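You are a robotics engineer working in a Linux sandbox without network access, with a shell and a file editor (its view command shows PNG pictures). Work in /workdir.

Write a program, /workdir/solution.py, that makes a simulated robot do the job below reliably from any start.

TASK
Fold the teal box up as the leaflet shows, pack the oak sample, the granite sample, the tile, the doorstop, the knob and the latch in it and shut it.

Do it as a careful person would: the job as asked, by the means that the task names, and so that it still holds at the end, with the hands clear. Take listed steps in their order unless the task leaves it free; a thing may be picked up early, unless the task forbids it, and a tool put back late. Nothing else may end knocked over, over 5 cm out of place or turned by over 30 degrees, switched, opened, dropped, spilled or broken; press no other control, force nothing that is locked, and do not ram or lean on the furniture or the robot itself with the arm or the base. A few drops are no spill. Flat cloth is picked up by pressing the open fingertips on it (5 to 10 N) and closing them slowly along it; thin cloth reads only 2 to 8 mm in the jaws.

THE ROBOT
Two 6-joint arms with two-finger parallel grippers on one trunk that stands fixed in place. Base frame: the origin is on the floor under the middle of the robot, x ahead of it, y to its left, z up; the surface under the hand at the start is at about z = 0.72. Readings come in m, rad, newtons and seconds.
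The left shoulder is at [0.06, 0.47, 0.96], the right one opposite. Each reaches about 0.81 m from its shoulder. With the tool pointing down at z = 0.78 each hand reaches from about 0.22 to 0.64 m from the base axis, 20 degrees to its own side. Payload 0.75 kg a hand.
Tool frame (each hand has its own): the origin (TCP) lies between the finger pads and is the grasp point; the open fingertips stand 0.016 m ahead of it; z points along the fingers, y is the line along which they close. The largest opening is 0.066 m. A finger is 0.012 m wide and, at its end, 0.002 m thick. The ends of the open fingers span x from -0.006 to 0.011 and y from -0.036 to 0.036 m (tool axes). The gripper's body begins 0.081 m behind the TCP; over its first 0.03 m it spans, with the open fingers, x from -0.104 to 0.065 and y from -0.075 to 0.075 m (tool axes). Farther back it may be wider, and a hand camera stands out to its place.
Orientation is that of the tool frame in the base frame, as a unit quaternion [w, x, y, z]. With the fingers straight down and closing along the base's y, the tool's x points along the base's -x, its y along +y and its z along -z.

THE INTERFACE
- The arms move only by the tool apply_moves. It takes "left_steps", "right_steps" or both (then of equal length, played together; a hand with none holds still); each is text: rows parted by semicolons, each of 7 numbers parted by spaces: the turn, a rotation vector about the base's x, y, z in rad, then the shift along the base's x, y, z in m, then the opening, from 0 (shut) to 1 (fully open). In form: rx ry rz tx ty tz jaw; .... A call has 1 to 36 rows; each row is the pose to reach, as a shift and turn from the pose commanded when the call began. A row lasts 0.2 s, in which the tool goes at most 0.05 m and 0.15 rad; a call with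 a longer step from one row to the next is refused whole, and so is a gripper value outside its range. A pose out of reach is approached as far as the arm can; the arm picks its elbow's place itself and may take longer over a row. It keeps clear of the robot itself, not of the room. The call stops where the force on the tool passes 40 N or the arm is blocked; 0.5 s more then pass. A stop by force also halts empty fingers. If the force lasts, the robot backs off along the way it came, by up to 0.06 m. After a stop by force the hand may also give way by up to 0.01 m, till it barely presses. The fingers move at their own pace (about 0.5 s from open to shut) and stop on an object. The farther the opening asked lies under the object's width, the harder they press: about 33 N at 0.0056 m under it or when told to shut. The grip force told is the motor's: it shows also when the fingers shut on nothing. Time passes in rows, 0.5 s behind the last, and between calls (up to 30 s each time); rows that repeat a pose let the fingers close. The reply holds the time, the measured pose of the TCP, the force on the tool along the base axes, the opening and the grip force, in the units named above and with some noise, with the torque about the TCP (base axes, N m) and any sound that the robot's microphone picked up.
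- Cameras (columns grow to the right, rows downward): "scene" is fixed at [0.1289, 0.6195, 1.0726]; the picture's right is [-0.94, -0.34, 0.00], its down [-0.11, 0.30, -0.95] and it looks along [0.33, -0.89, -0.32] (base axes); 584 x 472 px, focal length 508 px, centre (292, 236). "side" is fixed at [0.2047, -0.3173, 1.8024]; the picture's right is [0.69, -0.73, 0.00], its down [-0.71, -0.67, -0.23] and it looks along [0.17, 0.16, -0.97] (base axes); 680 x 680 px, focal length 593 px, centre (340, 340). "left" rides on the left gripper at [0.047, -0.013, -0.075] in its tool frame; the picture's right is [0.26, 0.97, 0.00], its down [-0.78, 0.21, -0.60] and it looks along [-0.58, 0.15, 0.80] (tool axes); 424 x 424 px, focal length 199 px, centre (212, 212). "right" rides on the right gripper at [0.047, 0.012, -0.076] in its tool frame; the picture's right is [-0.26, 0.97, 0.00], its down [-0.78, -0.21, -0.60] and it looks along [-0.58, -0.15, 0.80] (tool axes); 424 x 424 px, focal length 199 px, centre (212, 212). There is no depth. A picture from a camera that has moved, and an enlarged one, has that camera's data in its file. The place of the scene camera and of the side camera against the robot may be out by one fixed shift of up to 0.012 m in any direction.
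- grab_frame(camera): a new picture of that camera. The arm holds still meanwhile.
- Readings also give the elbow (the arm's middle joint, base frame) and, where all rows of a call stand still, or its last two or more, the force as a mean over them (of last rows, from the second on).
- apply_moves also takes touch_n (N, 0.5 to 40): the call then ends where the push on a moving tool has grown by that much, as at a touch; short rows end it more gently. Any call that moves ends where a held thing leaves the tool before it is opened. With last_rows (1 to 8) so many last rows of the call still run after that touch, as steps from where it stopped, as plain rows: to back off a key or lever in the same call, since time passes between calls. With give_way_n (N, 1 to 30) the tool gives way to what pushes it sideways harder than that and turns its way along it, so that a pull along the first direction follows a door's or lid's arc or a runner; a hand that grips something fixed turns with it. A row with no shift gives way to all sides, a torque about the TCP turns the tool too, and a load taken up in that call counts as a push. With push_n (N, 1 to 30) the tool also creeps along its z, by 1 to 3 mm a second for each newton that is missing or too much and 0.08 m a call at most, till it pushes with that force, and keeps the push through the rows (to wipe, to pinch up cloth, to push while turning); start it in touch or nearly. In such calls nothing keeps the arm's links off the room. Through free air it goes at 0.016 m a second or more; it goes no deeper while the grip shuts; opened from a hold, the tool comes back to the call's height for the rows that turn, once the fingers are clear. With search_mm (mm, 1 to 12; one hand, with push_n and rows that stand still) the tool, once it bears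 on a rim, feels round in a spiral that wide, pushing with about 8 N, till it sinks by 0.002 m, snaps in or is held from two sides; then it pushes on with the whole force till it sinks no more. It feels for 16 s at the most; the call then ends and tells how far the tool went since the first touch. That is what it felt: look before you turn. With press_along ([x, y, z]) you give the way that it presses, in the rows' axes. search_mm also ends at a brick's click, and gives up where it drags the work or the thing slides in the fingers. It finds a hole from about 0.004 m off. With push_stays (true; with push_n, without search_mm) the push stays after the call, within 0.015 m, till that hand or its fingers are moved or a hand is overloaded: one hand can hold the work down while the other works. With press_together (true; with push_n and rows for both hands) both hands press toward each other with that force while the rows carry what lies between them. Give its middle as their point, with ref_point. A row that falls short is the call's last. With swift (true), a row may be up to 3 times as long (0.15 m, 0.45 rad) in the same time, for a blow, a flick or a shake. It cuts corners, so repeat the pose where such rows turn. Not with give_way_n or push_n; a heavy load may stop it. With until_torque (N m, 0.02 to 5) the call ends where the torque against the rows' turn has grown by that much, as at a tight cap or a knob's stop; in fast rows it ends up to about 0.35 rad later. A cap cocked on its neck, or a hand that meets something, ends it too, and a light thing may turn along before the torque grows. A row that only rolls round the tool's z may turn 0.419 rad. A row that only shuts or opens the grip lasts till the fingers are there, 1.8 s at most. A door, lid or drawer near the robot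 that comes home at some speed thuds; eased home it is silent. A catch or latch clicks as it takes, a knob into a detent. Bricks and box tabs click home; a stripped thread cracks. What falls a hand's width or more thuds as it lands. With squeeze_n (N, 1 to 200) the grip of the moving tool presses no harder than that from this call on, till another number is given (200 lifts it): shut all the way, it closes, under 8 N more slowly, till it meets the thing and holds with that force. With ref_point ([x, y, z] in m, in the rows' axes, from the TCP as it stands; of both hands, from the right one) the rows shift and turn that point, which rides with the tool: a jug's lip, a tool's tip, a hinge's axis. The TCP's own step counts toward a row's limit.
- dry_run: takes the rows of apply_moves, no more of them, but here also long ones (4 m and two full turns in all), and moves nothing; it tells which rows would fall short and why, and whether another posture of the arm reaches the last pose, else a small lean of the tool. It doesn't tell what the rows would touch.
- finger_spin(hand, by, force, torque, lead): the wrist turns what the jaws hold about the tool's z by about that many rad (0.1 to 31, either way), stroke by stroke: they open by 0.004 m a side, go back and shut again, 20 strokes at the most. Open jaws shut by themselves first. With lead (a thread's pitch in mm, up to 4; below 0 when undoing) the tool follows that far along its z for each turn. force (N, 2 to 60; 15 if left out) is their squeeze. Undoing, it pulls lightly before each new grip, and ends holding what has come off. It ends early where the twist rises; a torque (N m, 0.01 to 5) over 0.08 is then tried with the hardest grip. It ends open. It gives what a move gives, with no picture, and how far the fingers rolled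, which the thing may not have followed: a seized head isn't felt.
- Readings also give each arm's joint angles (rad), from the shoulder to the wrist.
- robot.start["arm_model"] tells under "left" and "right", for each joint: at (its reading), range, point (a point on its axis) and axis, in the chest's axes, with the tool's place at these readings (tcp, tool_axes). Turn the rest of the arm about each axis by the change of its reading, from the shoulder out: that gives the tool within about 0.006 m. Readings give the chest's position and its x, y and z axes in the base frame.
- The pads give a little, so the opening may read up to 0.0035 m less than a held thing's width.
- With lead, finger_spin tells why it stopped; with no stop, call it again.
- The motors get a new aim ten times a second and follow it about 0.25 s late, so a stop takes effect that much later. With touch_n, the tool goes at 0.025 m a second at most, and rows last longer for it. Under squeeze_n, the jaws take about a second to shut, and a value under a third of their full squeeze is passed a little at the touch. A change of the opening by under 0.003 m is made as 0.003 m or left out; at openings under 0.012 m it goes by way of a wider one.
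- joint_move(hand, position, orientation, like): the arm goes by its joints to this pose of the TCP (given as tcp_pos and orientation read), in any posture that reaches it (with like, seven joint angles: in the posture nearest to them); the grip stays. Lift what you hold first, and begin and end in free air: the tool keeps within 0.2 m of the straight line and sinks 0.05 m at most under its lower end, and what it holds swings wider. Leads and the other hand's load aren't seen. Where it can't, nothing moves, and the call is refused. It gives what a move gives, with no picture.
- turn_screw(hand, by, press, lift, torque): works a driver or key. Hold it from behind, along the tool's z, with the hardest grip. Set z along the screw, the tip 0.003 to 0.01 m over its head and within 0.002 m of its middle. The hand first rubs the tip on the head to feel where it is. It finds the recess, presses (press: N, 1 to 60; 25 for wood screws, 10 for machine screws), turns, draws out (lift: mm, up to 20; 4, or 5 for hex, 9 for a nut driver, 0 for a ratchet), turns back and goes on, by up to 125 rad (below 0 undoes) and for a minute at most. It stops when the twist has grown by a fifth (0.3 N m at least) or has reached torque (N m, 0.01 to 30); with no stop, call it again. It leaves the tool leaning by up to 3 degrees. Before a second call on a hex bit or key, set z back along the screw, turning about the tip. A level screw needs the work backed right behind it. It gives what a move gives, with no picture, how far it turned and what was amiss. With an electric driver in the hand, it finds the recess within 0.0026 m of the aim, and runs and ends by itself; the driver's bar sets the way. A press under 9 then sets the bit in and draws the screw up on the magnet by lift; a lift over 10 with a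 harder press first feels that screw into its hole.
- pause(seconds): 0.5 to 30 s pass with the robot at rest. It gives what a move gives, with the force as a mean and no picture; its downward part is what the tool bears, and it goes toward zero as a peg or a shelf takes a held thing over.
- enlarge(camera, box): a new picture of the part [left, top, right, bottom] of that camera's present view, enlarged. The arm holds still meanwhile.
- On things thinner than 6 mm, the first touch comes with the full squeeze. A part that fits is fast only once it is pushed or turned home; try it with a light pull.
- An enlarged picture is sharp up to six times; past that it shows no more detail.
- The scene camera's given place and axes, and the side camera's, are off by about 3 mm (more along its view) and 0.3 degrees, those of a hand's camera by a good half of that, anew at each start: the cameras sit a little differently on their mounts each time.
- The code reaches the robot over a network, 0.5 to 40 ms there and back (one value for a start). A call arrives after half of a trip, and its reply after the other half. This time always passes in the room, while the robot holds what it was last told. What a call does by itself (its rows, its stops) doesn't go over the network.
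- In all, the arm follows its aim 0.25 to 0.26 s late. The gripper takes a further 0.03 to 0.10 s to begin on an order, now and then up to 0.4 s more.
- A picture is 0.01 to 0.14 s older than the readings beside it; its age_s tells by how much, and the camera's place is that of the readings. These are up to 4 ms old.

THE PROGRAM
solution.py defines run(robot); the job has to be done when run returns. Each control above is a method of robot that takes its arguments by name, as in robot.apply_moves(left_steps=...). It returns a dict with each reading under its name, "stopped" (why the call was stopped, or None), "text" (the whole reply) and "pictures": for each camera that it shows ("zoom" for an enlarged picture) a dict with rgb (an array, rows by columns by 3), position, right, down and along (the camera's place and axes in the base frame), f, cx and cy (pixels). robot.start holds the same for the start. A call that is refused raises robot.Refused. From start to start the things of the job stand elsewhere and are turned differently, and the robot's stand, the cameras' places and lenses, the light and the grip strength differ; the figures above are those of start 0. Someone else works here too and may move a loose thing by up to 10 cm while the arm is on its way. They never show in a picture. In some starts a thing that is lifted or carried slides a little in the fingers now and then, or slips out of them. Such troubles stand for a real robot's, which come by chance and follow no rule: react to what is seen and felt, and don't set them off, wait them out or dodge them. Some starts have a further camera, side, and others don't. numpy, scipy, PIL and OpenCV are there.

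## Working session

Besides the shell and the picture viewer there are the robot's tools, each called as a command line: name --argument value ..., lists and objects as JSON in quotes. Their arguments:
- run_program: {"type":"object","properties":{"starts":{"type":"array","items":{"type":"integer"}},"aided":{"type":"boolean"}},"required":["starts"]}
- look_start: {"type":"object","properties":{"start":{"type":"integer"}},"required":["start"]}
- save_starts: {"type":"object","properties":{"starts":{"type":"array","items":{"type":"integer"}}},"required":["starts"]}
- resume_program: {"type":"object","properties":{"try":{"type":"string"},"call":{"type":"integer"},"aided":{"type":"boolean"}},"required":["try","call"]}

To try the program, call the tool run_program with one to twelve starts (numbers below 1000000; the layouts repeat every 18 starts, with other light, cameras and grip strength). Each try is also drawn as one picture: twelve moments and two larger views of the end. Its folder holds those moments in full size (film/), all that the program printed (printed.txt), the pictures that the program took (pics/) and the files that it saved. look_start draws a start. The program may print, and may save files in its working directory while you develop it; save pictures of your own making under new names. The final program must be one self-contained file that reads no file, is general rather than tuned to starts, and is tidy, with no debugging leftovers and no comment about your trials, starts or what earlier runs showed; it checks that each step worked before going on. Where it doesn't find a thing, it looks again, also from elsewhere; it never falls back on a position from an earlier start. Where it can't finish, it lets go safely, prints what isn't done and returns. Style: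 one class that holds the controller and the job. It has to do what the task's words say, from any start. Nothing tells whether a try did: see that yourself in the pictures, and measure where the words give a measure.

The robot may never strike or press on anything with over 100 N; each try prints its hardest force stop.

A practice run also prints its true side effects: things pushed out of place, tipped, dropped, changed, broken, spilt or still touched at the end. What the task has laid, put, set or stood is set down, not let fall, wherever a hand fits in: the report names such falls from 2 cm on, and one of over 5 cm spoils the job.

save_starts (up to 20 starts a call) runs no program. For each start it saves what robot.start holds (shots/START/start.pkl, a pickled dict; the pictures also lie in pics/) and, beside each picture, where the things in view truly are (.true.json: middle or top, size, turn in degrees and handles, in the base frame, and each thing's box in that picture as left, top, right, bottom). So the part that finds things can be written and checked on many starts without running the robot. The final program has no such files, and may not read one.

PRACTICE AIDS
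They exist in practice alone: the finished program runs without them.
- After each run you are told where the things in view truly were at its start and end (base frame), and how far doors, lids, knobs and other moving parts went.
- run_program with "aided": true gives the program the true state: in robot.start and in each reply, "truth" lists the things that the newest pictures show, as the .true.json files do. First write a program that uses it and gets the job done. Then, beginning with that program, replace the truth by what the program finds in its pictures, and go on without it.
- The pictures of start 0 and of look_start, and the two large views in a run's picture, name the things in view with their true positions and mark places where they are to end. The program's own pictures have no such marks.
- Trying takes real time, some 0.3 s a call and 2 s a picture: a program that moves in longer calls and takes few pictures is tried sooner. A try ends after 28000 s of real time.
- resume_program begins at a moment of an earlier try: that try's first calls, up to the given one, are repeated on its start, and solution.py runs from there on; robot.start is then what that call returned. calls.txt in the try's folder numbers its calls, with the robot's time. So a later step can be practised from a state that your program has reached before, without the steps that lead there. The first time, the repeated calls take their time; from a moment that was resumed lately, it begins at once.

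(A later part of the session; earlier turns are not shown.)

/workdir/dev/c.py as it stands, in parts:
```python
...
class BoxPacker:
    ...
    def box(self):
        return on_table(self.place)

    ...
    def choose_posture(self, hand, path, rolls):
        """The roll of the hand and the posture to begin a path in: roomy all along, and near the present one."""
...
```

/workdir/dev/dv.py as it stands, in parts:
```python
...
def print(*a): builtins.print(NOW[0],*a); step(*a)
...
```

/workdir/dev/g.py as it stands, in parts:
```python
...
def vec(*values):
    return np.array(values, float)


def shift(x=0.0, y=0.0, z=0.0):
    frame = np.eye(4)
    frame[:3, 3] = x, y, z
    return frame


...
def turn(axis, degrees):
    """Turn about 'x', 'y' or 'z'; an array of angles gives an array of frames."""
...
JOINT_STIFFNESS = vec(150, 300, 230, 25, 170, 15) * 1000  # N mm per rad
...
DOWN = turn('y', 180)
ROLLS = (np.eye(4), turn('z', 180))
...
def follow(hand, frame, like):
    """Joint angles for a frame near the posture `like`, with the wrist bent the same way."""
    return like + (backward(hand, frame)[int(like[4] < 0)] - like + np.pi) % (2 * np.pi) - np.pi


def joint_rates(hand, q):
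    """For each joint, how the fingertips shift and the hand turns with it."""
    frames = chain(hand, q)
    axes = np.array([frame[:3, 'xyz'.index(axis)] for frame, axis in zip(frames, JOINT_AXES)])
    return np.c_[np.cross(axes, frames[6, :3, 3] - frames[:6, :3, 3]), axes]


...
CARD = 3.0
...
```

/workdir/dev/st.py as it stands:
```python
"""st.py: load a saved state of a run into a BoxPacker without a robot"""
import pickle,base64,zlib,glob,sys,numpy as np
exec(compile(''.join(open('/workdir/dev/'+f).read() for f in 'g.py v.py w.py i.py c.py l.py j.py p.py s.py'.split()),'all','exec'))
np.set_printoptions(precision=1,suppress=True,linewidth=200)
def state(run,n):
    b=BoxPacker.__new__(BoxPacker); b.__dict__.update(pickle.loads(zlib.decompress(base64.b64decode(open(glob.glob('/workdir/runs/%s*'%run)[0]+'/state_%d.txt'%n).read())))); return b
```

```bash
cd /workdir/dev; ./fl 079_start88 "518 pack" "bend_w" 130 | grep " l \|spot" | head -20; python3 - <<'E'
from st import *
np.set_printoptions(precision=2)
b=state('079_start82',385)
tips = shift(0, -42, CARD) @ turn('x', 28) @ DOWN
path=b.box@np.array([shift(z=60)@tips,tips]); roll,q=b.choose_posture('right',path,ROLLS); q=follow('right',path[1]@roll,q)
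J=joint_rates('right',q)*vec(1e-3,1e-3,1e-3,1,1,1); print(q,'F per Nm',np.abs(np.linalg.inv(J)[:3]).sum(1), 'axis',path[1][:3,2])
C=J[:,:3].T@np.diag(1/(JOINT_STIFFNESS/1000))@J[:,:3]*1000; print(C)
E
grep -h "roll_in" ../runs/07[5-9]*/steps.txt | grep -v "^roll" | sed -E 's/\([^)]*\)//g' | cut -c1-130
```

```text
522 spot tile by[-2.3 -1.5 0.3] err[-1.3 -4.9 0.6]
526 l move w65.5 e[3 -1 3] F[-9 6 1] box[1 1 1 0] 
529 l move w65.5 e[-2 1 1] F[2 -1 -3] box[1 1 1 0] 
530 l jaws 0 w41.3 e[-1 1 2] F[1 0 1] box[1 1 1 0] 
531 l move w41.3 e[-2 -1 -2] F[2 -2 -4] box[1 1 1 0] 
537 l move w41.3 e[0 0 -0] F[2 -5 -4] box[-13 -12 8 0] 
538 l move w41.3 e[1 -6 5] F[-1 0 9] box[-13 -12 8 0] 
539 l jaws 50 w50.3 e[1 -7 5] F[-1 0 0] box[-13 -12 8 0] 
540 l move w50.3 e[-3 -2 2] F[0 0 -3] box[-15 -10 7 0]  tile(-29 52)
544 spot granite sample by[4.6 -0.7 -0.4] err[8.7 -7.4 -0.6]
547 l move w66.0 e[0 -3 0] F[7 -6 -4] box[-15 -10 7 0] 
550 l move w66.0 e[0 0 1] F[-1 0 5] box[-15 -10 7 0] 
551 l jaws 0 w41.5 e[-1 1 -1] F[-1 1 7] box[-15 -10 7 0] 
552 l move w41.4 e[0 3 -2] F[3 -2 -4] box[-15 -10 7 0] 
557 l move w41.4 e[1 0 2] F[4 -7 -6] box[-15 -10 7 0] 
558 l move w41.4 e[-1 1 2] F[-4 7 9] box[-15 -10 7 0]  latc(3 -10)
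559 l jaws 50 w50.4 e[0 1 2] F[0 -2 -0] box[-15 -10 7 0]  latc(7 -11)
560 l move w50.4 e[0 2 0] F[0 -1 -3] box[-15 -10 7 0]  gran(-38 -29)
[ 0.69  0.51  2.27  1.48  0.37 -0.72] F per Nm [18.62 12.88 19.72] axis [ 0.    0.47 -0.88]
[[1.52 0.1  0.49]
 [0.1  1.03 0.51]
 [0.49 0.51 0.63]]
341 roll_in  gran:l[-1 1 -0] w41.4 latc:l[-4 -1 -1] w19.1 w2.0 >[330 -100 0] w21.1 w24.2 w18.0 w21.6 w13.9 w9.2 w8.8 <click, click
322 roll_in  door:l[9 2] w42.6 w2.0 >[320 -120 0]  w8.6 w8.6 w8.5 <click, click>  | fe- 90 s- 89 front 90 rim 80 inner 99 s+ 89
490 roll_in  w2.1 >[330 -100 -8]  w21.6 w24.7 w17.4 w20.5 w11.7 w9.1 w8.8 <click, click> | s+ 89 inner 99 front 90 rim 80 s- 89
318 roll_in  door:l[0 -1] w42.8 oak :l[-2 -2 1] w0.0  things tile[-5 -1 0] latc[-3 -3 0] gran[-4 -2 1] door[-4 -2] knob[-4 -2] oak
360 roll_in  oak :l[-1 -2 1] w41.0 w1.8 >[410 -60 -8]  w8.3 w8.3 <click, click> | s- 89 rim 80 front 90 inner 99 s+ 89
298 roll_in  tile:l[1 1 1] w41.4 door:l[2 1] w42.6 w1.9 >[340 -100 -8] w8.7 w8.7 w8.4 <click, click> | front 90 rim 80 inner 99 s-
337 roll_in  knob:l[2 -0] w29.5 door:l[0 -2] w42.5 oak :l[-1 -1 1] w41.0 w1.8 >[320 -120 -8]  <click, click> w8.2 w8.2 | s- 89 fro
327 roll_in  w1.8 >[340 -100 -8]  w8.4 w8.4 w8.3  | front 90 rim 77 inner 102 s- 89 s+ 89
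360 roll_in  w2.0 >[340 -100 -8] w8.5 w8.5 <click, click> | s- 89 front 90 rim 81 inner 98 s+ 89
338 roll_in  w1.8 >[340 -100 0]  w8.3 w8.3 w8.3  | s- 89 front 90 rim 78 inner 101 s+ 89
308 roll_in  oak :l[0 -2 1] w40.8 door:l[-1 -5] w42.4 w2.0 >[340 -100 -8]  w16.0 w15.6 w8.8 w8.8 <click, click> | front 90 rim 80 
325 roll_in  w1.9 >[290 -140 0]  w20.5 w22.8 w18.2 w21.7 w9.5 w9.5 w8.4 <click, click>  | fe- 90 s- 89 front 90 rim 81 inner 98 s+
357 roll_in  latc:l[1 2 -0] w19.0 oak :l[1 -3 2] w41.0 door:l[0 -2] w42.6 w1.9 >[340 -100 -8]  w8.4 w8.4 <click, click> | s+ 89 fr
340 roll_in  w1.7 >[340 -100 -8] w8.4 w8.4 <click, click>  | front 90 rim 82 inner 98 s+ 89 s- 89
335 roll_in  w1.9 >[310 -120 0]  w8.4 w8.4 <click, click>  | s- 89 front 90 fe- 90 rim 80 inner 99 s+ 89
445 roll_in  w1.8 >[390 -80 -8]  w18.3 w9.0 w9.0 w9.0 <click, click>  | s+ 89 front 90 rim 80 inner 99 s- 89
335 roll_in  knob:l[0 1] w31.1 gran:l[-1 1 -0] w41.3 latc:l[-3 -1 0] w19.2 w1.8 >[330 -100 0] w8.4 w8.4 <click, click> | front 90 
370 roll_in  w1.8 >[360 -100 0]  w8.4 w8.4 <click, click> | front 90 rim 81 s+ 89 inner 98 s- 89
335 roll_in  w1.7 >[310 -140 8]  w8.6 w8.6 w8.4  | s+ 89 front 90 s- 89 rim 78 inner 101
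337 roll_in  w2.0 >[290 -140 0]  w13.7  | front 52 inner 55
385 roll_in   | 
412 roll_in   | 
441 roll_in   | 
472 roll_in  w8.2 w8.2 <click, click>  | s- 89 front 90 rim 81 inner 98 s+ 89
457 roll_in  w1.9 >[360 -80 -8]  w8.3 w8.3 <click, click> | inner 98 rim 81 s+ 89 front 90 s- 89
349 roll_in  w1.8 >[300 -120 0]  w8.3 w8.3 <click, click> | front 90 rim 80 inner 99 s- 89 s+ 89
349 roll_in  door:l[-16 -2] door:l[0 -2] door:l[-2 -2] w42.8 oak :l[-2 -2 2] w41.2 w2.0 >[410 -60 -8] w8.4 w8.4 <click, click> | f
```

```bash
cd /workdir/dev; wc -l *.py; cat p.py
```

```text
   394 c.py
    43 cal.py
    37 cal2.py
    15 cal3.py
   117 dv.py
    65 fake.py
   297 g.py
   161 i.py
   278 j.py
   177 l.py
    19 lay.py
    12 mont.py
    19 o.py
   198 p.py
     4 r.py
   184 s.py
    14 show.py
     6 st.py
     2 sub.py
    20 sv.py
    18 t1.py
    15 t10.py
    14 t11.py
    15 t12.py
     9 t13.py
     8 t14.py
     9 t15.py
    15 t16.py
    16 t17.py
    20 t2.py
    20 t3.py
    15 t4.py
    20 t5.py
     9 t6.py
    14 t7.py
    26 t8.py
    21 t9.py
   192 v.py
   149 w.py
    22 ws.py
    22 x_probe.py
    13 x_slip.py
    15 x_swing.py
     8 x_truth.py
  2747 total

    # ------------------------------------------------------------ packing
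    def thing_places(self):
        """Places of all the things, packed or not, in the base frame."""
        return {**self.things, **{name: self.from_box(spot) for name, spot in self.packed.items()}}

    def from_box(self, spots):
        spots = np.asarray(spots, float)
        return np.concatenate([apply(self.box, spots * (1, 1, 0))[..., :2], spots[..., 2:] + self.place[2]], -1)

    def note_place(self, name, place):
        """Keep a thing's place: in the box's frame if it lies packed, else in the base frame."""
        spot = vec(*apply(inverse(self.box), vec(*place[:2], TABLE))[:2], place[2] - self.place[2])
        self.things.pop(name, None)
        self.packed.pop(name, None)
        if self.locked and stowed(name, spot):
            self.packed[name] = spot
        else:
            self.things[name] = place

    def lying(self, place):
        """Frame of a thing that lies on the table, or on the tray's floor."""
        return on_table(place) @ shift(z=CARD * self.in_tray(place))

    def obstacles(self, but):
        """Points along the edges of the box and round the tops of the other things."""
        points = [apply(self.box, rim_points(self.bends, 6))]
        for name, place in self.thing_places().items():
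            if name != but:
                kind = KINDS[name]
                points += [apply(on_table(place), along_outline(kind.outline * size, 6, kind.height)) for size in (1, 0.4)]
        return np.concatenate(points)

    @staticmethod
    def hover(grips):
        """From where the hand's camera has in view what is to be gripped."""
        frames = grips @ shift(z=-HOVER / 2)
        frames[..., 2, 3] = grips[..., 2, 3] + HOVER
        return frames

    def usable(self, hand, grips, width, points):
        """Margins of grips that are come to from above."""
        rooms = self.room(hand, np.stack([shift(z=HOVER) @ grips, self.hover(grips), grips], 1), ROLLS[:1])
        for i in np.flatnonzero(rooms > 0):
            rooms[i] = min(rooms[i], 2 * hand_gap(grips[i], width, points) + 6)
        return rooms

    def plan_move(self, name, goals, costs=0.0):
        """The best hand and grip to take a thing to one of these places, where it has to lie free."""
        kind, points = KINDS[name], self.obstacles(name)
        local = np.abs(apply(inverse(on_table(goals)), points)[..., :2])
        apart = np.linalg.norm(local, axis=-1) - kind.radius if kind.round else (local - kind.outline.max(0)).max(-1)
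        free = apart.min(1) > 3
        goals, costs = goals[free], (costs - np.minimum(apart.min(1), 12))[free]
        best, plan = -np.inf, None
        tight = self.in_tray(self.things[name]) or self.attempt > 4  # by its ends, a block barely goes between the fingers
        for hand, roll, (about, width, skews) in itertools.product(HANDS, ROLLS, kind.grips[:4 if tight else 2]) if len(goals) else ():
            grips = [shift(kind.hold, 0, 7.5 + lean / 20 if kind.domed else 11.5) @ turn('z', about) @ shift(-depth)
                     @ turn('y', lean) @ DOWN @ shift(z=6) @ roll for lean, depth in zip(LEANS, DEPTHS)]
            askew = shift(kind.hold) @ turn('z', skews) @ shift(-kind.hold)
            starts = self.lying(self.things[name]) @ askew
            takes = np.array([self.usable(hand, starts @ grip, min(width + 24, OPEN), points) for grip in grips])
            takes = np.where(takes > 4, np.minimum(takes, 16), -np.inf) - LEANS[:, None] / 3 \
                - (not kind.round) * np.abs(skews) / 2 - 14 * (about % 180 > 0)
            if takes.max() + 16 - costs.min() <= best:
                continue
            puts = np.array([self.usable(hand, on_table(goals) @ shift(z=CARD) @ grip, width + 6, points) for grip in grips])
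            puts = np.where(puts > 4, np.minimum(puts, 16), -np.inf) - costs
            tilts = np.abs(LEANS[:, None] - LEANS)
            scores = takes.max(1)[:, None] + puts.max(1) - np.where(tilts > 20, np.inf, tilts / 2)
            if scores.max() > best:
                best, (i, j) = scores.max(), np.unravel_index(scores.argmax(), scores.shape)
                k = takes[i].argmax()
                plan = SimpleNamespace(name=name, hand=hand, width=width, skew=skews[k], take=askew[k] @ grips[i],
                                       put=grips[j], goal=goals[puts[j].argmax()], score=best, means=self.lift_over)
        return plan

    def plan_packing(self, name):
        """A move to one of the thing's own slots, or, where that keeps failing, to any free spot of the tray."""
        slots, yaws = KINDS[name].slots, range(0, 360, 30) if KINDS[name].round else (90, -90)
        plan = self.plan_move(name, self.from_box([(x, y, yaw) for x, y in slots for yaw in yaws]))
        if plan is None and self.attempt > 2:
            spots = grid_of(range(-60, 61, 12), range(-72, 61, 12), (0, 90, 180, -90))
            spots = spots[stowed(name, spots)]
            plan = self.plan_move(name, self.from_box(spots), cKDTree(slots).query(spots[:, :2])[0] / 3)
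        return plan

    def plan_fetch(self, name, route=None):
        """A move to a free spot of the table, clear of a route of the box, where the left hand can take the thing upright."""
        spots = grid_of(range(280, 561, 40), range(80, 401, 40), range(0, 360, 45))
        far = np.linalg.norm(spots[:, :2] - SHOULDER['left'][:2], axis=1)
        good = (within(self.table, spots) > 45) & (far < 540) & (self.clearance(on_table(spots)[:, :3, 3]) > 80)
        good &= self.gaps_to(self.place[None] if route is None else route, spots[:, :2]).min(0) > KINDS[name].radius + 25
        costs = far / 50 - np.minimum(within(self.table, spots), 140) / 10
        return self.plan_move(name, spots[good], costs[good]) if good.any() else None

    def plan_drag(self, name):
        """A way to draw a flat-topped thing along the table, to where it lies freer or nearer to a hand."""
        kind, place, points = KINDS[name], self.things[name], self.obstacles(name)
        hand = min(HANDS, key=lambda hand: np.linalg.norm(place[:2] - SHOULDER[hand][:2]))
        lengths = np.arange(0, 141, 10)[:, None]
        ways = place + lengths[..., None] * turn('z', np.arange(0, 360, 15))[:, :3, 0]
        gaps = np.minimum.reduce([cKDTree(points[points[:, 2] < TABLE + 35, :2]).query(ways[..., :2])[0],
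                                  within(self.table, ways), self.clearance(on_table(ways)[..., :3, 3])]) - kind.radius
        far = np.maximum(np.linalg.norm(ways[..., :2] - SHOULDER[hand][:2], axis=-1) - 530, 0)
        merits = np.where(np.minimum.accumulate(gaps) > min(gaps[0, 0], 4) - 1, np.minimum(gaps, 35) - far / 3 - lengths / 12, -np.inf)
        goal = ways.reshape(-1, 3)[merits.argmax()]
        headings, leans = grid_of(range(0, 360, 15), LEANS).T
        tips = np.concatenate([shift(kind.hold, 0, kind.height) @ turn('z', headings) @ turn('y', leans) @ DOWN @ turn('z', roll)
                               for roll in (90, -90)])
        rooms = np.minimum(*(self.usable(hand, on_table(end) @ tips, 0, points) for end in (place, goal)))
        scores = np.where(rooms > 4, np.minimum(rooms, 16) - np.tile(leans, 2) / 3, -np.inf)
        if kind.round or self.in_tray(place) or merits.max() < merits[0, 0] + 3 or np.isinf(scores.max()):
            return None
        return SimpleNamespace(name=name, hand=hand, take=tips[scores.argmax()], goal=goal, score=scores.max(), means=self.drag)

    def clear_way(self, route):
        """Set aside the things that lie on a route of the box."""
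        for name in sorted(self.things, key=lambda name: -self.things[name][1]):
            for _ in range(3):
                in_way = self.gaps_to(route, self.things[name][None, :2]).min() < KINDS[name].radius + 9
                if plan := in_way and self.plan_fetch(name, route):
                    self.move_thing(plan)

    def move_thing(self, plan):
        """Look at a thing from just over it and bring it to the plan's goal; if it lies elsewhere now, it needs another plan."""
        hand, planned = plan.hand, self.things[plan.name]
        self.park(HANDS[hand == 'left'])
        take = self.lying(planned) @ plan.take
        self.approach(hand, [self.hover(take), take], OPEN, BASE, ROLLS[:1])
        self.handling = True
        place = self.spot(hand, plan.name)
        take = self.lying(place) @ plan.take
        if np.abs((place - planned) * (1, 1, 0.7)).max() < 12 and self.room(hand, take[None], ROLLS[:1]) > 0:
            plan.means(plan, take)
        self.handling = False

    def drag(self, plan, take):
        hand, put = plan.hand, self.lying(plan.goal) @ plan.take
        self.jaws(hand, 0)
        self.move(hand, shift(z=12) @ take, settle=True, frame=BASE)
        self.move(hand, take, step=6, push=6, frame=BASE)
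        self.move(hand, put, step=8, frame=BASE)
        self.things[plan.name] = plan.goal
        self.move(hand, shift(z=40) @ put, step=15, push=0, frame=BASE)

    def lift_over(self, plan, take):
        name, hand, arm = plan.name, plan.hand, self.arms[plan.hand]
        up, put = shift(z=HOVER), self.lying(plan.goal) @ plan.put
        arm.jaw = min(plan.width + 22 + abs(plan.skew) / 2, OPEN)
        self.move(hand, shift(z=30) @ take, settle=True, frame=BASE)
        if KINDS[name].domed:  # only its foot can be held, with the fingertips on the table
            self.move(hand, shift(z=7) @ take, step=15, settle=True, frame=BASE)
            self.move(hand, take, push=4, frame=BASE)
        else:
            self.move(hand, take, step=15, settle=True, frame=BASE)
        self.grip(hand, 12, plan.width + 3, squeeze=KINDS[name].squeeze)
        try:
            self.move(hand, up @ take, step=7, push=0, frame=BASE)
            self.carry(hand, put)
            if self.in_tray(plan.goal):
                self.check_box(hand, KINDS[name].radius)
            self.move(hand, shift(z=25) @ put, step=15, settle=True, frame=BASE)
            self.move(hand, put, step=8, push=3, frame=BASE)
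            if arm.width < 10:
                raise Slip('the %s has slipped out' % name)
        except Slip:
            if arm.width > 10:
                self.put_back(hand, take)
            raise
        self.jaws(hand, arm.width + 9)
        self.note_place(name, plan.goal)
        self.move(hand, up @ put, step=20, push=0, frame=BASE)

    def carry(self, hand, grip):
        self.travel(hand, self.choose_posture(hand, np.array([shift(z=HOVER) @ grip, grip]), ROLLS[:1])[1])

    def put_back(self, hand, take):
        self.rise(hand, HOVER)
        self.carry(hand, take)
        self.move(hand, take, step=12, push=3, frame=BASE)

    def pack(self):
        """Pack one thing; where none can be, bring the tray or a thing to where it can."""
        def best(planner):
            return max(filter(None, map(planner, self.things)), key=lambda plan: plan.score, default=None)

        slots = [facing(shift(x, y, CARD) @ turn('z', 90), 70, 8) @ turn('z', 90) for x in (-48, 48) for y in (-54, 50)]
        plan = best(self.plan_packing)
        if plan is None or plan.score < 32:
            self.make_room([('left', [shift(z=HOVER) @ slot, slot]) for slot in slots], clearing=plan is None)
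            plan = best(self.plan_packing) or best(self.plan_fetch) or best(self.plan_drag)
        if plan is None:  # the box may stand in the way
            self.make_room([], clearing=False, berth=60.0)
            plan = best(self.plan_packing) or best(self.plan_fetch) or best(self.plan_drag)
        if plan is None:
            raise Slip('no hand can take the ' + ' or the '.join(self.things))
        self.move_thing(plan)
```

```bash
cd /workdir/dev; cat j.py
```

```text
    # ------------------------------------------------------------ folding
    def take_hold(self, path, opening, hand='right'):
        """Come to the first frame of a path, look, and go on to the second; `path` gives the frames afresh."""
        self.approach(hand, path(), opening)
        self.glance(hand)
        self.move(hand, path()[:2], step=15, settle=True)
        return path()

    def hold_down(self, hand, path):
        self.approach(hand, path, 0)
        self.move(hand, shift(z=8) @ path[-1], settle=True)
        self.press(hand, path[-1], 20)

    @staticmethod
    def ear_pinch(ear, angle, width, height=0.0):
        """The inner fingertip stands just behind an ear's hinge, the outer one beyond the ear's end."""
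        inward = -5 * np.sign(PANELS[ear].hinge[0, 1] * PANELS[ear].hinge[0, 3])
        return facing(PANELS[ear].hinge @ shift(-3.2, inward, CARD / 2 + height), angle, 0, off=width / 2)

    def pinch_path(self, ear):
        return [self.ear_pinch(ear, 87.6, 63, 45)] + [self.ear_pinch(ear, angle, 60) for angle in sweep(88, 138)]

    def handiest_ear(self, ears):
        def room(ear):
            corners = apply(self.box, np.insert(PANELS[ear].outline, 2, 0, 1))
            return min(self.room('right', self.box @ self.pinch_path(ear)), within(self.table, corners).min() + 10, 30) \
                - 4 * self.tries['tip ear', (ear,), 0]
        return max(ears, key=room)

    def tip_ear(self, ear):
        """Tip a flat ear up by its end edge, so that it can be taken hold of."""
        arm = self.arms['right']
        self.make_room([('right', self.pinch_path(ear))], (ear,))
        self.approach('right', self.pinch_path(ear), OPEN)
        self.glance('right')
        level = (87.4, 88.8, 86.0, 87.4)[self.attempt % 4]  # the arm's true tilt is not known that well
        self.move('right', self.ear_pinch(ear, level, 64, 5), settle=True)
        self.move('right', self.ear_pinch(ear, level, 64), push=8)
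        if self.jaws('right', 0, squeeze=7) > 52:
            self.move('right', self.ear_pinch(ear, 93, arm.width), twist=0.5, push=16)
        for angle in (102, 120, 138):
            if arm.width > 45:
                self.move('right', self.ear_pinch(ear, angle, arm.width), twist=2.4)
        if arm.width <= 45:
            self.move('right', shift(z=10) @ self.aim('right') @ arm.roll, push=0, frame=BASE)
            raise Slip('the ear slid out from between the fingers')
        self.move('right', self.ear_pinch(ear, 138, arm.width), push=2)
        self.jaws('right', arm.width + 3.5)
        self.move('right', self.ear_pinch(ear, 138, OPEN, 2), push=0)  # the opening finger must not dig into the card
        self.jaws('right', OPEN)
        self.move('right', [self.ear_pinch(ear, 110, OPEN, height) for height in (4, 45)])

    def ear_edges(self, ear, angle, height=0.0, outward=0.0):
        """The fingers lie against the long edges of a tipped ear, whose side wall stands at `angle`.

        They reach only a little below the ear, or a tip would wedge in the slit beside it."""
        hinge = PANELS[PANELS[ear].parent].hinge
        along = 126 * np.sign(hinge[1, 1] * PANELS[ear].hinge[1, 3])
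        height += np.clip(28 * np.tan(np.radians(self.bends[ear])) - 4.8, 4.5, 7.5) + min(angle / 12, 2.5)
        return facing(hinge @ turn('y', -angle) @ shift(25.4 + outward, along, height), 90, 0)

    @staticmethod
    def wall_path(side, first=65, top=140):
        hinge = PANELS[side].hinge
        return [facing(hinge, first, 74, off=22)] + [facing(hinge, angle, 26) for angle in sweep(first, top)]

    def raise_side(self, ear):
        """Hold a tipped ear by its edges, take the blank to where there is room, and turn the side wall up a little."""
        side, lifting = PANELS[ear].parent, [self.ear_edges(ear, angle) for angle in sweep(0, 56)]
        plan = self.plan_slide([('right', lifting), ('right', self.wall_path(side))], (), {ear: lifting[0]})
        onward = [*plan.path, *plan.path[-1] @ inverse(lifting[0]) @ lifting] if plan.route is not None else lifting
        self.take_hold(lambda: [self.ear_edges(ear, 0, 45), lifting[0], *onward], 60)
        self.grip('right', 36, 48, squeeze=25)
        if plan.route is not None:
            self.slide(plan)
        self.move('right', lifting)
        self.wait(5)
        self.move('right', [self.ear_edges(ear, angle) for angle in sweep(46, 28)])
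        self.jaws('right', 49)
        self.arms['right'].jaw = 58
        self.move('right', [self.ear_edges(ear, 28, 10, 3), self.ear_edges(ear, 28, 60, 3)], step=12)

    def take_flap(self, name, angle, length, radius, path, along=0.0):
        """Shut the jaws on a flap's faces, `radius` from its hinge; the hand may point more steeply than the flap lies."""
        hinge, slant = PANELS[name].hinge, np.radians(angle - self.bends[name])
        out = (radius - 3 * np.sin(slant)) * np.cos(slant)
        outer, inner = length * np.sin(slant) + CARD / 2, out * np.tan(slant) - CARD / 2
        off = (outer + inner) / 2
        self.take_hold(lambda: [facing(hinge, angle, reach, along, off) for reach in (length + 25, out)] + list(path),
                       max(outer - inner + 10, 26))
        self.grip('right', 1.5, 26)
        self.move('right', facing(hinge, angle, radius, along), step=6)
        if self.arms['right'].width < 1.2:
            raise Slip('the %s has slid out of the fingers' % name)

    def stand_side(self, side):
        """Bend a side wall far past upright and hold it there, so that it springs back to about upright."""
        hinge, first = PANELS[side].hinge, max(65, self.bends[side])
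        top = 140 if max(self.bends[ear] for ear in EARS if PANELS[ear].parent == side) < 50 else 92  # ears meet the floor
        path = self.wall_path(side, first, top)
        self.make_room([('right', path)])
        self.take_flap(side, first, 49, 26, path[1:])
        self.move('right', path[1:])
        self.wait(20)
        self.move('right', [facing(hinge, angle, 26) for angle in sweep(top, 82)])
        self.jaws('right', 22)
        self.move('right', facing(hinge, 82, 74))

    def ear_grip(self, ear, angle, out=42.0, depth=14.0):
        """The hand comes down along the hinge of an upright ear and has it between the fingers."""
        hinge = crease(ear, self.bends)
        up = np.sign(hinge[2, 1])
        return hinge @ turn('y', -angle) @ shift(out, up * (21.7 - depth), 0) @ turn('x', 90 * up)

    def ear_path(self, ear):
        rest = self.bends[ear]
        return [self.ear_grip(ear, rest, depth=-35)] + [self.ear_grip(ear, angle) for angle in sweep(rest, 158)]

    def turn_ears(self, *ears):
        """Turn the ears of one side wall in, while the left hand holds the front flap down."""
        tips = shift(-55 if ears[0][-1] == '+' else 55, 183, CARD) @ turn('x', -35) @ DOWN @ turn('z', 90)
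        hold = [shift(z=40) @ tips, tips]
        self.make_room([('left', hold)] + [('right', self.ear_path(ear)) for ear in ears], ('front', 'inner'))
        self.hold_down('left', hold)
        for ear in ears:
            side = PANELS[ear].parent
            path = self.take_hold(lambda: self.ear_path(ear), 24)
            self.grip('right', 1.5, 9)
            self.move('right', path[2:], twist=8)
            self.wait(15)
            self.bends[side] = 88.0  # the ear draws its wall upright, from where that springs back a little
            self.move('right', [self.ear_grip(ear, angle) for angle in sweep(158, 90)], twist=8)
            self.jaws('right', 16)
            self.move('right', self.ear_grip(ear, 90, depth=-30))
            self.bends.update({ear: 89.0, side: 82.0})
        self.move('left', hold[0], push=0)

    @staticmethod
    def tipping(wall, grip, top):
        """A path that comes to a grip on the tray and tips the tray over a wall's hinge."""
        hinge = PANELS[wall].hinge
        return [grip @ shift(z=-55)] + [hinge @ turn('y', angle) @ inverse(hinge) @ grip for angle in sweep(0, top)]

    def tip_tray(self, path, newtons, seconds, opening):
        """The table bends the flat wall that the tray is tipped over, which then stands off it."""
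        self.move('right', path[2:], push=newtons)
        self.wait(seconds)
        self.move('right', path[:0:-1], push=0)
        self.jaws('right', opening)
        self.move('right', path[0])

    def start_front(self):
        def path():
            return self.tipping('front', self.ear_grip('front ear-', self.bends['front ear-'], 32, 28), 50)
        self.make_room([('right', path())], ('front',))
        frames = self.take_hold(path, 22)
        self.grip('right', 1.5, 9)
        self.tip_tray(frames, 10, 10, 16)

    def raise_front(self):
        """Take the whole front flap deep between the fingers and bring the front wall upright."""
        hinge = PANELS['front'].hinge
        path = [facing(hinge, angle, 34) for angle in sweep(45, 90)]
        self.make_room([('right', [facing(hinge, 45, 120, off=24)] + path)])
        straight = np.clip(1 - (self.bends['rim'] + self.bends['inner'] - 5) / (45 - self.bends['front']), 0, 1)
        self.take_flap('front', 45, 49 + 45 * straight, 33 + 10 * straight, path)  # a bent flap lets the fingers in deeper
        self.jaws('right', 10)
        self.move('right', path[0], step=6)
        self.grip('right', 1.2, 6)
        self.move('right', path)
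        self.wait(15)
        self.move('right', [facing(hinge, angle, 34) for angle in sweep(90, 50)])
        self.jaws('right', 30)
        self.move('right', facing(hinge, 50, 125))

    @staticmethod
    def rim_grip(front, rim, out=1.3):
        """The fingertips lie on the narrow rim, and the fingers keep the inner wall in line with it."""
        return facing(crease('rim', {'front': front}), rim, out)

    def curl_path(self):
        front, rim = self.bends['front'], self.bends['rim']
        return [self.rim_grip(front, rim, 85), self.rim_grip(front - 1, rim)] \
            + [self.rim_grip(front - 6, angle) for angle in sweep(rim, 146 - front)]

    def curl_rim(self):
        """Bend the crease at the front wall's top, while the wall is kept low."""
        self.make_room([('right', self.curl_path())])
        path = self.take_hold(self.curl_path, 26)
        front = self.bends['front']
        self.check_box('right')
        self.grip('right', 1.5, 9)
        self.move('right', path[2:], push=5)
        self.wait(10)
        self.move('right', [self.rim_grip(front - 3, angle) for angle in sweep(141 - front, 50)], push=0)
        self.jaws('right', 24)
        self.move('right', self.rim_grip(front - 3, 50, 85))

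    @staticmethod
    def astride(y, z, lean, width):
        """The fingers stand astride the front wall, the outer one's tip at y and z."""
        return facing(shift(0, y, z) @ turn('z', 90), 90 - lean, 0, off=-width / 2)

    def roll_in(self):
        """The right hand holds the floor down; the left one stands the front wall up and rolls its top over the ears."""
        tips = shift(0, -42, CARD) @ turn('x', 28) @ DOWN
        hold = [shift(z=60) @ tips, tips]
        path = [self.astride(*key[:4]) for key in ROLLING]
        self.make_room([('left', path), ('right', hold)])
        self.hold_down('right', hold)
        self.approach('left', path, 50)
        self.glance('left')
        for frame, (*_, width, push) in zip(path[1:], ROLLING[1:]):
            self.arms['left'].jaw = width
            if not self.rub('left', frame, push):
                self.press('right', tips, 20)
        self.seat_tabs('left')
        self.move('right', hold[0], push=0)

    def seat_tabs(self, hand):
        """Squeeze the front wall's layers together, so that the tabs get over their slots, and stroke them down."""
        for _ in range(3):
            width = self.jaws(hand, 0)
            if width < 9.6:
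                break
            self.jaws(hand, width + 5)  # rocking the fingers lifts the tabs, which scrape on the floor
            self.rub(hand, self.astride(103.5, 15, -6, width + 4), 0)
            self.jaws(hand, 0)
            self.rub(hand, self.astride(103, 17, 5, (width + 9) / 2), 0)
        for height in (12, 7):
            self.jaws(hand, 0)
            self.jaws(hand, 0, squeeze=6)
            self.rub(hand, self.astride(103, height, 0, 9), 8)
            if self.clicks >= 2:
                break
        self.jaws(hand, 24, squeeze=6)
        self.move(hand, self.astride(110, 90, 0, 24), push=0)

    def rub(self, hand, frame, push):
        """Move with the card between the fingers; the robot stops short of the end if the card gives way."""
        try:
            self.move(hand, frame, step=10, twist=4, push=push)
        except Slip as trouble:
            if 'left the tool' not in str(trouble):
                raise
            arm = self.arms[hand]
            arm.way = vec(0, -1, -1, 0, 0, 0)  # such a stop leaves the arm hanging below its command
            arm.command = self.command(hand, arm.q)
            return False
        return True

    @staticmethod
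    def front_grip(height=26.0):
        return facing(shift(0, 98.1, CARD / 2) @ turn('z', 90), 90, height)

    def lock_front(self):
        """Press on the front wall's top, so that its tabs click into their slots; if they don't, seat them anew."""
        press = [self.front_grip(height) @ turn('z', 90) for height in (75, 51)]
        pinch = [self.front_grip(80), self.front_grip(18)]
        hand = max(HANDS, key=lambda hand: self.room_for(self.place[None], [(hand, press), (hand, pinch)])[0])
        self.make_room([(hand, press), (hand, pinch)])
        self.park(HANDS[hand == 'left'])
        self.approach(hand, press, OPEN)
        self.glance(hand)
        self.move(hand, shift(z=8) @ press[1], settle=True)
        self.press(hand, press[1], 25)
        self.move(hand, press[0], push=0)
        if not self.locked:
            self.take_hold(lambda: pinch, 46, hand=hand)
            self.seat_tabs(hand)

    def start_back(self):
        path = self.tipping('back', self.front_grip(), 75)
        self.make_room([('right', path)], ('back',))
        self.take_hold(lambda: path, 30)
        self.grip('right', 5, 11)
        self.tip_tray(path, 5, 5, 30)
```

```bash
cd /workdir/dev; cat l.py
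```

```text
    # ------------------------------------------------------------ looking
    def state(self):
        return np.r_[self.place, [self.bends[name] for name in NAMES], self.arms['left'].errors, self.arms['right'].errors]

    def adopt(self, state):
        self.place, self.bends = state[PLACE], dict(zip(NAMES, np.clip(state[BENDS], -10, 102)))
        if self.bends['front'] > 75:  # the front wall stays upright only when it is rolled in
            self.bends.update(LOCKED, **{'front ear+': 90.0, 'front ear-': 90.0})

    def view(self, hand, part=None):
        """A picture by a hand's camera, or an enlarged one of a part of its view."""
        reply = self.robot.grab_frame(camera=hand) if part is None else self.robot.enlarge(camera=hand, box=part)
        view = make_view(self.read(reply)['pictures'][hand if part is None else 'zoom'], hand, self.arms[hand].q)
        set_camera(view, self.arms[hand].errors)
        return view

    def close_up(self, hand):
        """An enlarged picture of the part of a hand's view that holds the box."""
        arm = self.arms[hand]
        lens = SimpleNamespace(hand=hand, q=arm.q, **arm.lens)
        set_camera(lens, arm.errors)
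        pixels = project(lens, apply(self.box, rim_points(self.bends)))
        size = min(arm.fingers.shape)
        half = np.clip(np.ptp(pixels, axis=0).max() / 2 + 25, 40, size / 2)
        middle = np.clip((pixels.min(0) + pixels.max(0)) / 2, half, size - half)
        return self.view(hand, [int(value) for value in (*middle - half, *middle + half)])

    def point_at(self, hand, tips, target, across, rolls=ROLLS):
        """Hold an open hand at `tips`, pointing at a target; its jaws lie along the heading `across`."""
        along = (target - tips) / np.linalg.norm(target - tips)
        side = np.cross(turn('z', across)[:3, 0], along)
        side /= np.linalg.norm(side)
        frame = shift(*tips)
        frame[:3, :3] = np.c_[side, np.cross(along, side), along]
        if self.room(hand, frame[None], rolls) < 3:
            return False
        distance, angle = gap(self.hand(hand), frame @ self.arms[hand].roll)
        if distance > 30 or angle > 6 or self.arms[hand].width < OPEN - 2:
            self.approach(hand, [frame], OPEN, BASE, rolls)
        return True

    def watch(self, aside=0.0):
        """Hold the left hand well away on its own side, looking at the box."""
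        target = apply(self.box, vec(0, -220 if self.locked else -80, 20))
        for x, rolls in ((340 + aside, ROLLS[1:]), (380, ROLLS[1:]), (420, ROLLS)):
            if self.point_at('left', vec(x, max(self.place[1] + 430, 180), TABLE + 310), target, 0, rolls):
                return
        self.park('left')

    def overlook(self, hand, target, aside=0.0):
        """Hold a hand high over a point of the table, or as near there as it gets."""
        out = target[:2] + (aside - 30, 0) - SHOULDER[hand][:2]
        across = self.place[2] + (105 if hand == 'right' else 75)  # the cameras sit 15 degrees askew
        for reach in (460, 420, 380, 340):
            tips = SHOULDER[hand][:2] + out * min(1, reach / np.linalg.norm(out))
            if self.point_at(hand, vec(max(tips[0], 270), tips[1], TABLE + 330), vec(*target[:2], TABLE), across):
                return

    def survey(self, expected=None):
        """Look at the box with both hands, from elsewhere too if need be; the bends named may have changed so."""
        loose = expected or {}
        for aside, enough in ((0, 0.85), (90, 0.83), (-60, 0.76)):
            for hand in HANDS:
                self.rise(hand, max(self.height(), self.height(**loose)) + 45)
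            self.watch(aside)
            self.overlook('right', apply(self.box, vec(0, -50, 0)), aside)
            found = make_out([self.view('right'), self.view('left') if aside else self.close_up('left')], self.state(), loose)
            if found.agreement > enough:
                return self.adopt(found.state)
        raise Stuck('the box is not to be made out')

    def place_from(self, hand):
        """The box's place as one hand sees it from afar."""
        return match([self.close_up(hand)], self.state(), ('lid',), (24, 24, 6)).state[PLACE]

    def check_box(self, hand, held=0.0):
        """The state as one hand sees it from just over the work, past a thing of radius `held` that it holds."""
        view, guess, tips = self.view(hand), self.state(), self.hand(hand)[:3, 3]
        size = 1.3 * held * view.f / np.linalg.norm(tips - view.camera[:3, 3])
        cv2.circle(view.shows, project(view, tips).astype(int), int(size), 0, -1)
        spread = spreads((1.5, 1.5, 0.4), [name != 'floor' for name in NAMES], np.zeros(12))
        state = fit([view], guess, guess, spread, (8, 5, 3, 2, 2))[0]
        (fine, _), (rough, count) = (agreement([view], state_frames(state), slack) for slack in (3, 15))
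        if max(fine, rough) < 0.65 and count > 15 and all(np.linalg.norm(tips - spot) > 12 for spot in self.doubts):
            self.doubts.append(tips)  # a view that has misled once is not heeded again
            raise Slip('the box is not where it was')
        return state

    def glance(self, hand):
        self.adopt(self.check_box(hand))

    def spot(self, hand, name):
        """Find a thing again in one hand's view; its turn is given nearest to the one known."""
        known, view = self.things[name], prepare(self.view(hand), self.arms[hand].fingers)
        found = find_things([view], [name], self.table, known[:2] - 62, known[:2] + 62)
        if name not in found:
            raise Slip('the %s is not where it was' % name)
        place, kind = found[name], KINDS[name]
        while abs(place[2] - known[2]) > 90:
            place[:2] += 2 * kind.hold * turn('z', place[2])[:2, 0]
            place[2] -= np.copysign(180, place[2] - known[2])
        if kind.round:
            place[2] = known[2]
        self.things[name] = place
        return place

    def calibrate(self, hand):
        """Learn an arm's errors from pictures of the flat blank, taken in many postures."""
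        arm, views = self.arms[hand], []
        side = 1 if hand == 'left' else -1
        outline = apply(self.box, rim_points(self.bends))
        for i, (x, y, height, lean_x, lean_y) in enumerate(CALIBRATION_SPOTS):
            tips = vec(x, side * y, TABLE + height)
            ahead = tips + height * vec(lean_x, -side * lean_y, -1)
            target = outline[np.linalg.norm(outline - ahead, axis=1).argmin()].copy()
            target[2] = min(target[2], tips[2] - 0.7 * np.linalg.norm((target - tips)[:2]))
            if self.point_at(hand, tips, target, 90 * (i % 2), ROLLS[i // 2 % 2:][:1]) \
                    or self.point_at(hand, tips, target, 90 * (i % 2)):
                views.append(self.view(hand))
        grey = usual_grey(views)
        arm.lens, arm.fingers = dict(mount=views[0].mount, f=views[0].f, centre=views[0].centre), finger_mask(grey)
        return [prepare(view, arm.fingers) for view in views], mount_shift(views[0], grey)

    def get_ready(self):
        """Find the blank, learn the arms' errors on it, and find the leaflet, the table and the things."""
        self.park('left')
        self.find_blank()
        prior = np.r_[self.place, np.zeros(len(self.state()) - 3)]
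        spread, views = spreads((50, 50, 20), 0, UNKNOWN_ARM), []
        for hand in ('right', 'left'):
            more, (mount, misfit) = self.calibrate(hand)
            self.park(hand)
            if misfit < 0.7 and np.abs(mount).max() < 12:
                prior[ERRORS[hand]][6:9], spread[ERRORS[hand]][6:9] = mount, 0.6
            views += more
            state, offsets = fit(views, self.state(), prior, spread, (40, 30, 20, 12, 8, 5, 3, 2, 2))
            self.place = state[PLACE]
            for name, arm in self.arms.items():
                arm.errors = state[ERRORS[name]]
                arm.offset = arm.errors[:6]
            if agreement(more, state_frames(state))[0] < 0.85:
                raise Stuck('the %s hand does not make out the blank' % hand)
        self.leaflet = on_table(find_leaflet([view for view in views if view.hand == 'right'])[0])
        self.look_for_things(views)

    def find_blank(self):
        for y in (-250, -50, -450):
            self.point_at('right', vec(340, min(y, -150), TABLE + 340), vec(400, y, TABLE), 90)
            view = self.view('right')
            self.place = search_place([view], self.bends, vec(400, y + 50, 0), (200, 300, 80), (25, 25, 8))
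            state = fit([view], self.state(), self.state(), spreads((100, 100, 30), 0, UNKNOWN_ARM), (25, 15, 8, 5, 3))[0]
            share, count = agreement([view], state_frames(state))
            if share > 0.85 and count > 80:
                self.place, self.arms['right'].errors = state[PLACE], state[ERRORS['right']]
                return
        raise Stuck('the blank is not to be seen')

    def look_for_things(self, earlier=()):
        """Look the tray and the table over, and again from elsewhere, till every thing has been found."""
        x, y, _ = self.place
        views, tray = [], [(('right', x - 40, y), ('right', x + 60, y))] * int(self.locked)
        for spots in (*tray, *SEARCH_SPOTS):
            for hand, *target in spots:
                self.park(HANDS[hand == 'left'])
                self.overlook(hand, vec(*target))
                views.append(prepare(self.view(hand), self.arms[hand].fingers))
            if earlier:
                self.table = table_map([*earlier, *views])
            found = find_things([*earlier, *views], LOOKS, self.table, vec(150, min(y - 130, -450)), vec(800, 520))
            if len(found) == len(KINDS):
                break
        for name, place in found.items():
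            self.note_place(name, place)
        missing = [name for name in KINDS if name not in found and name not in self.packed]
        if missing:
            raise Stuck('not to be seen: ' + ', '.join(missing))
```

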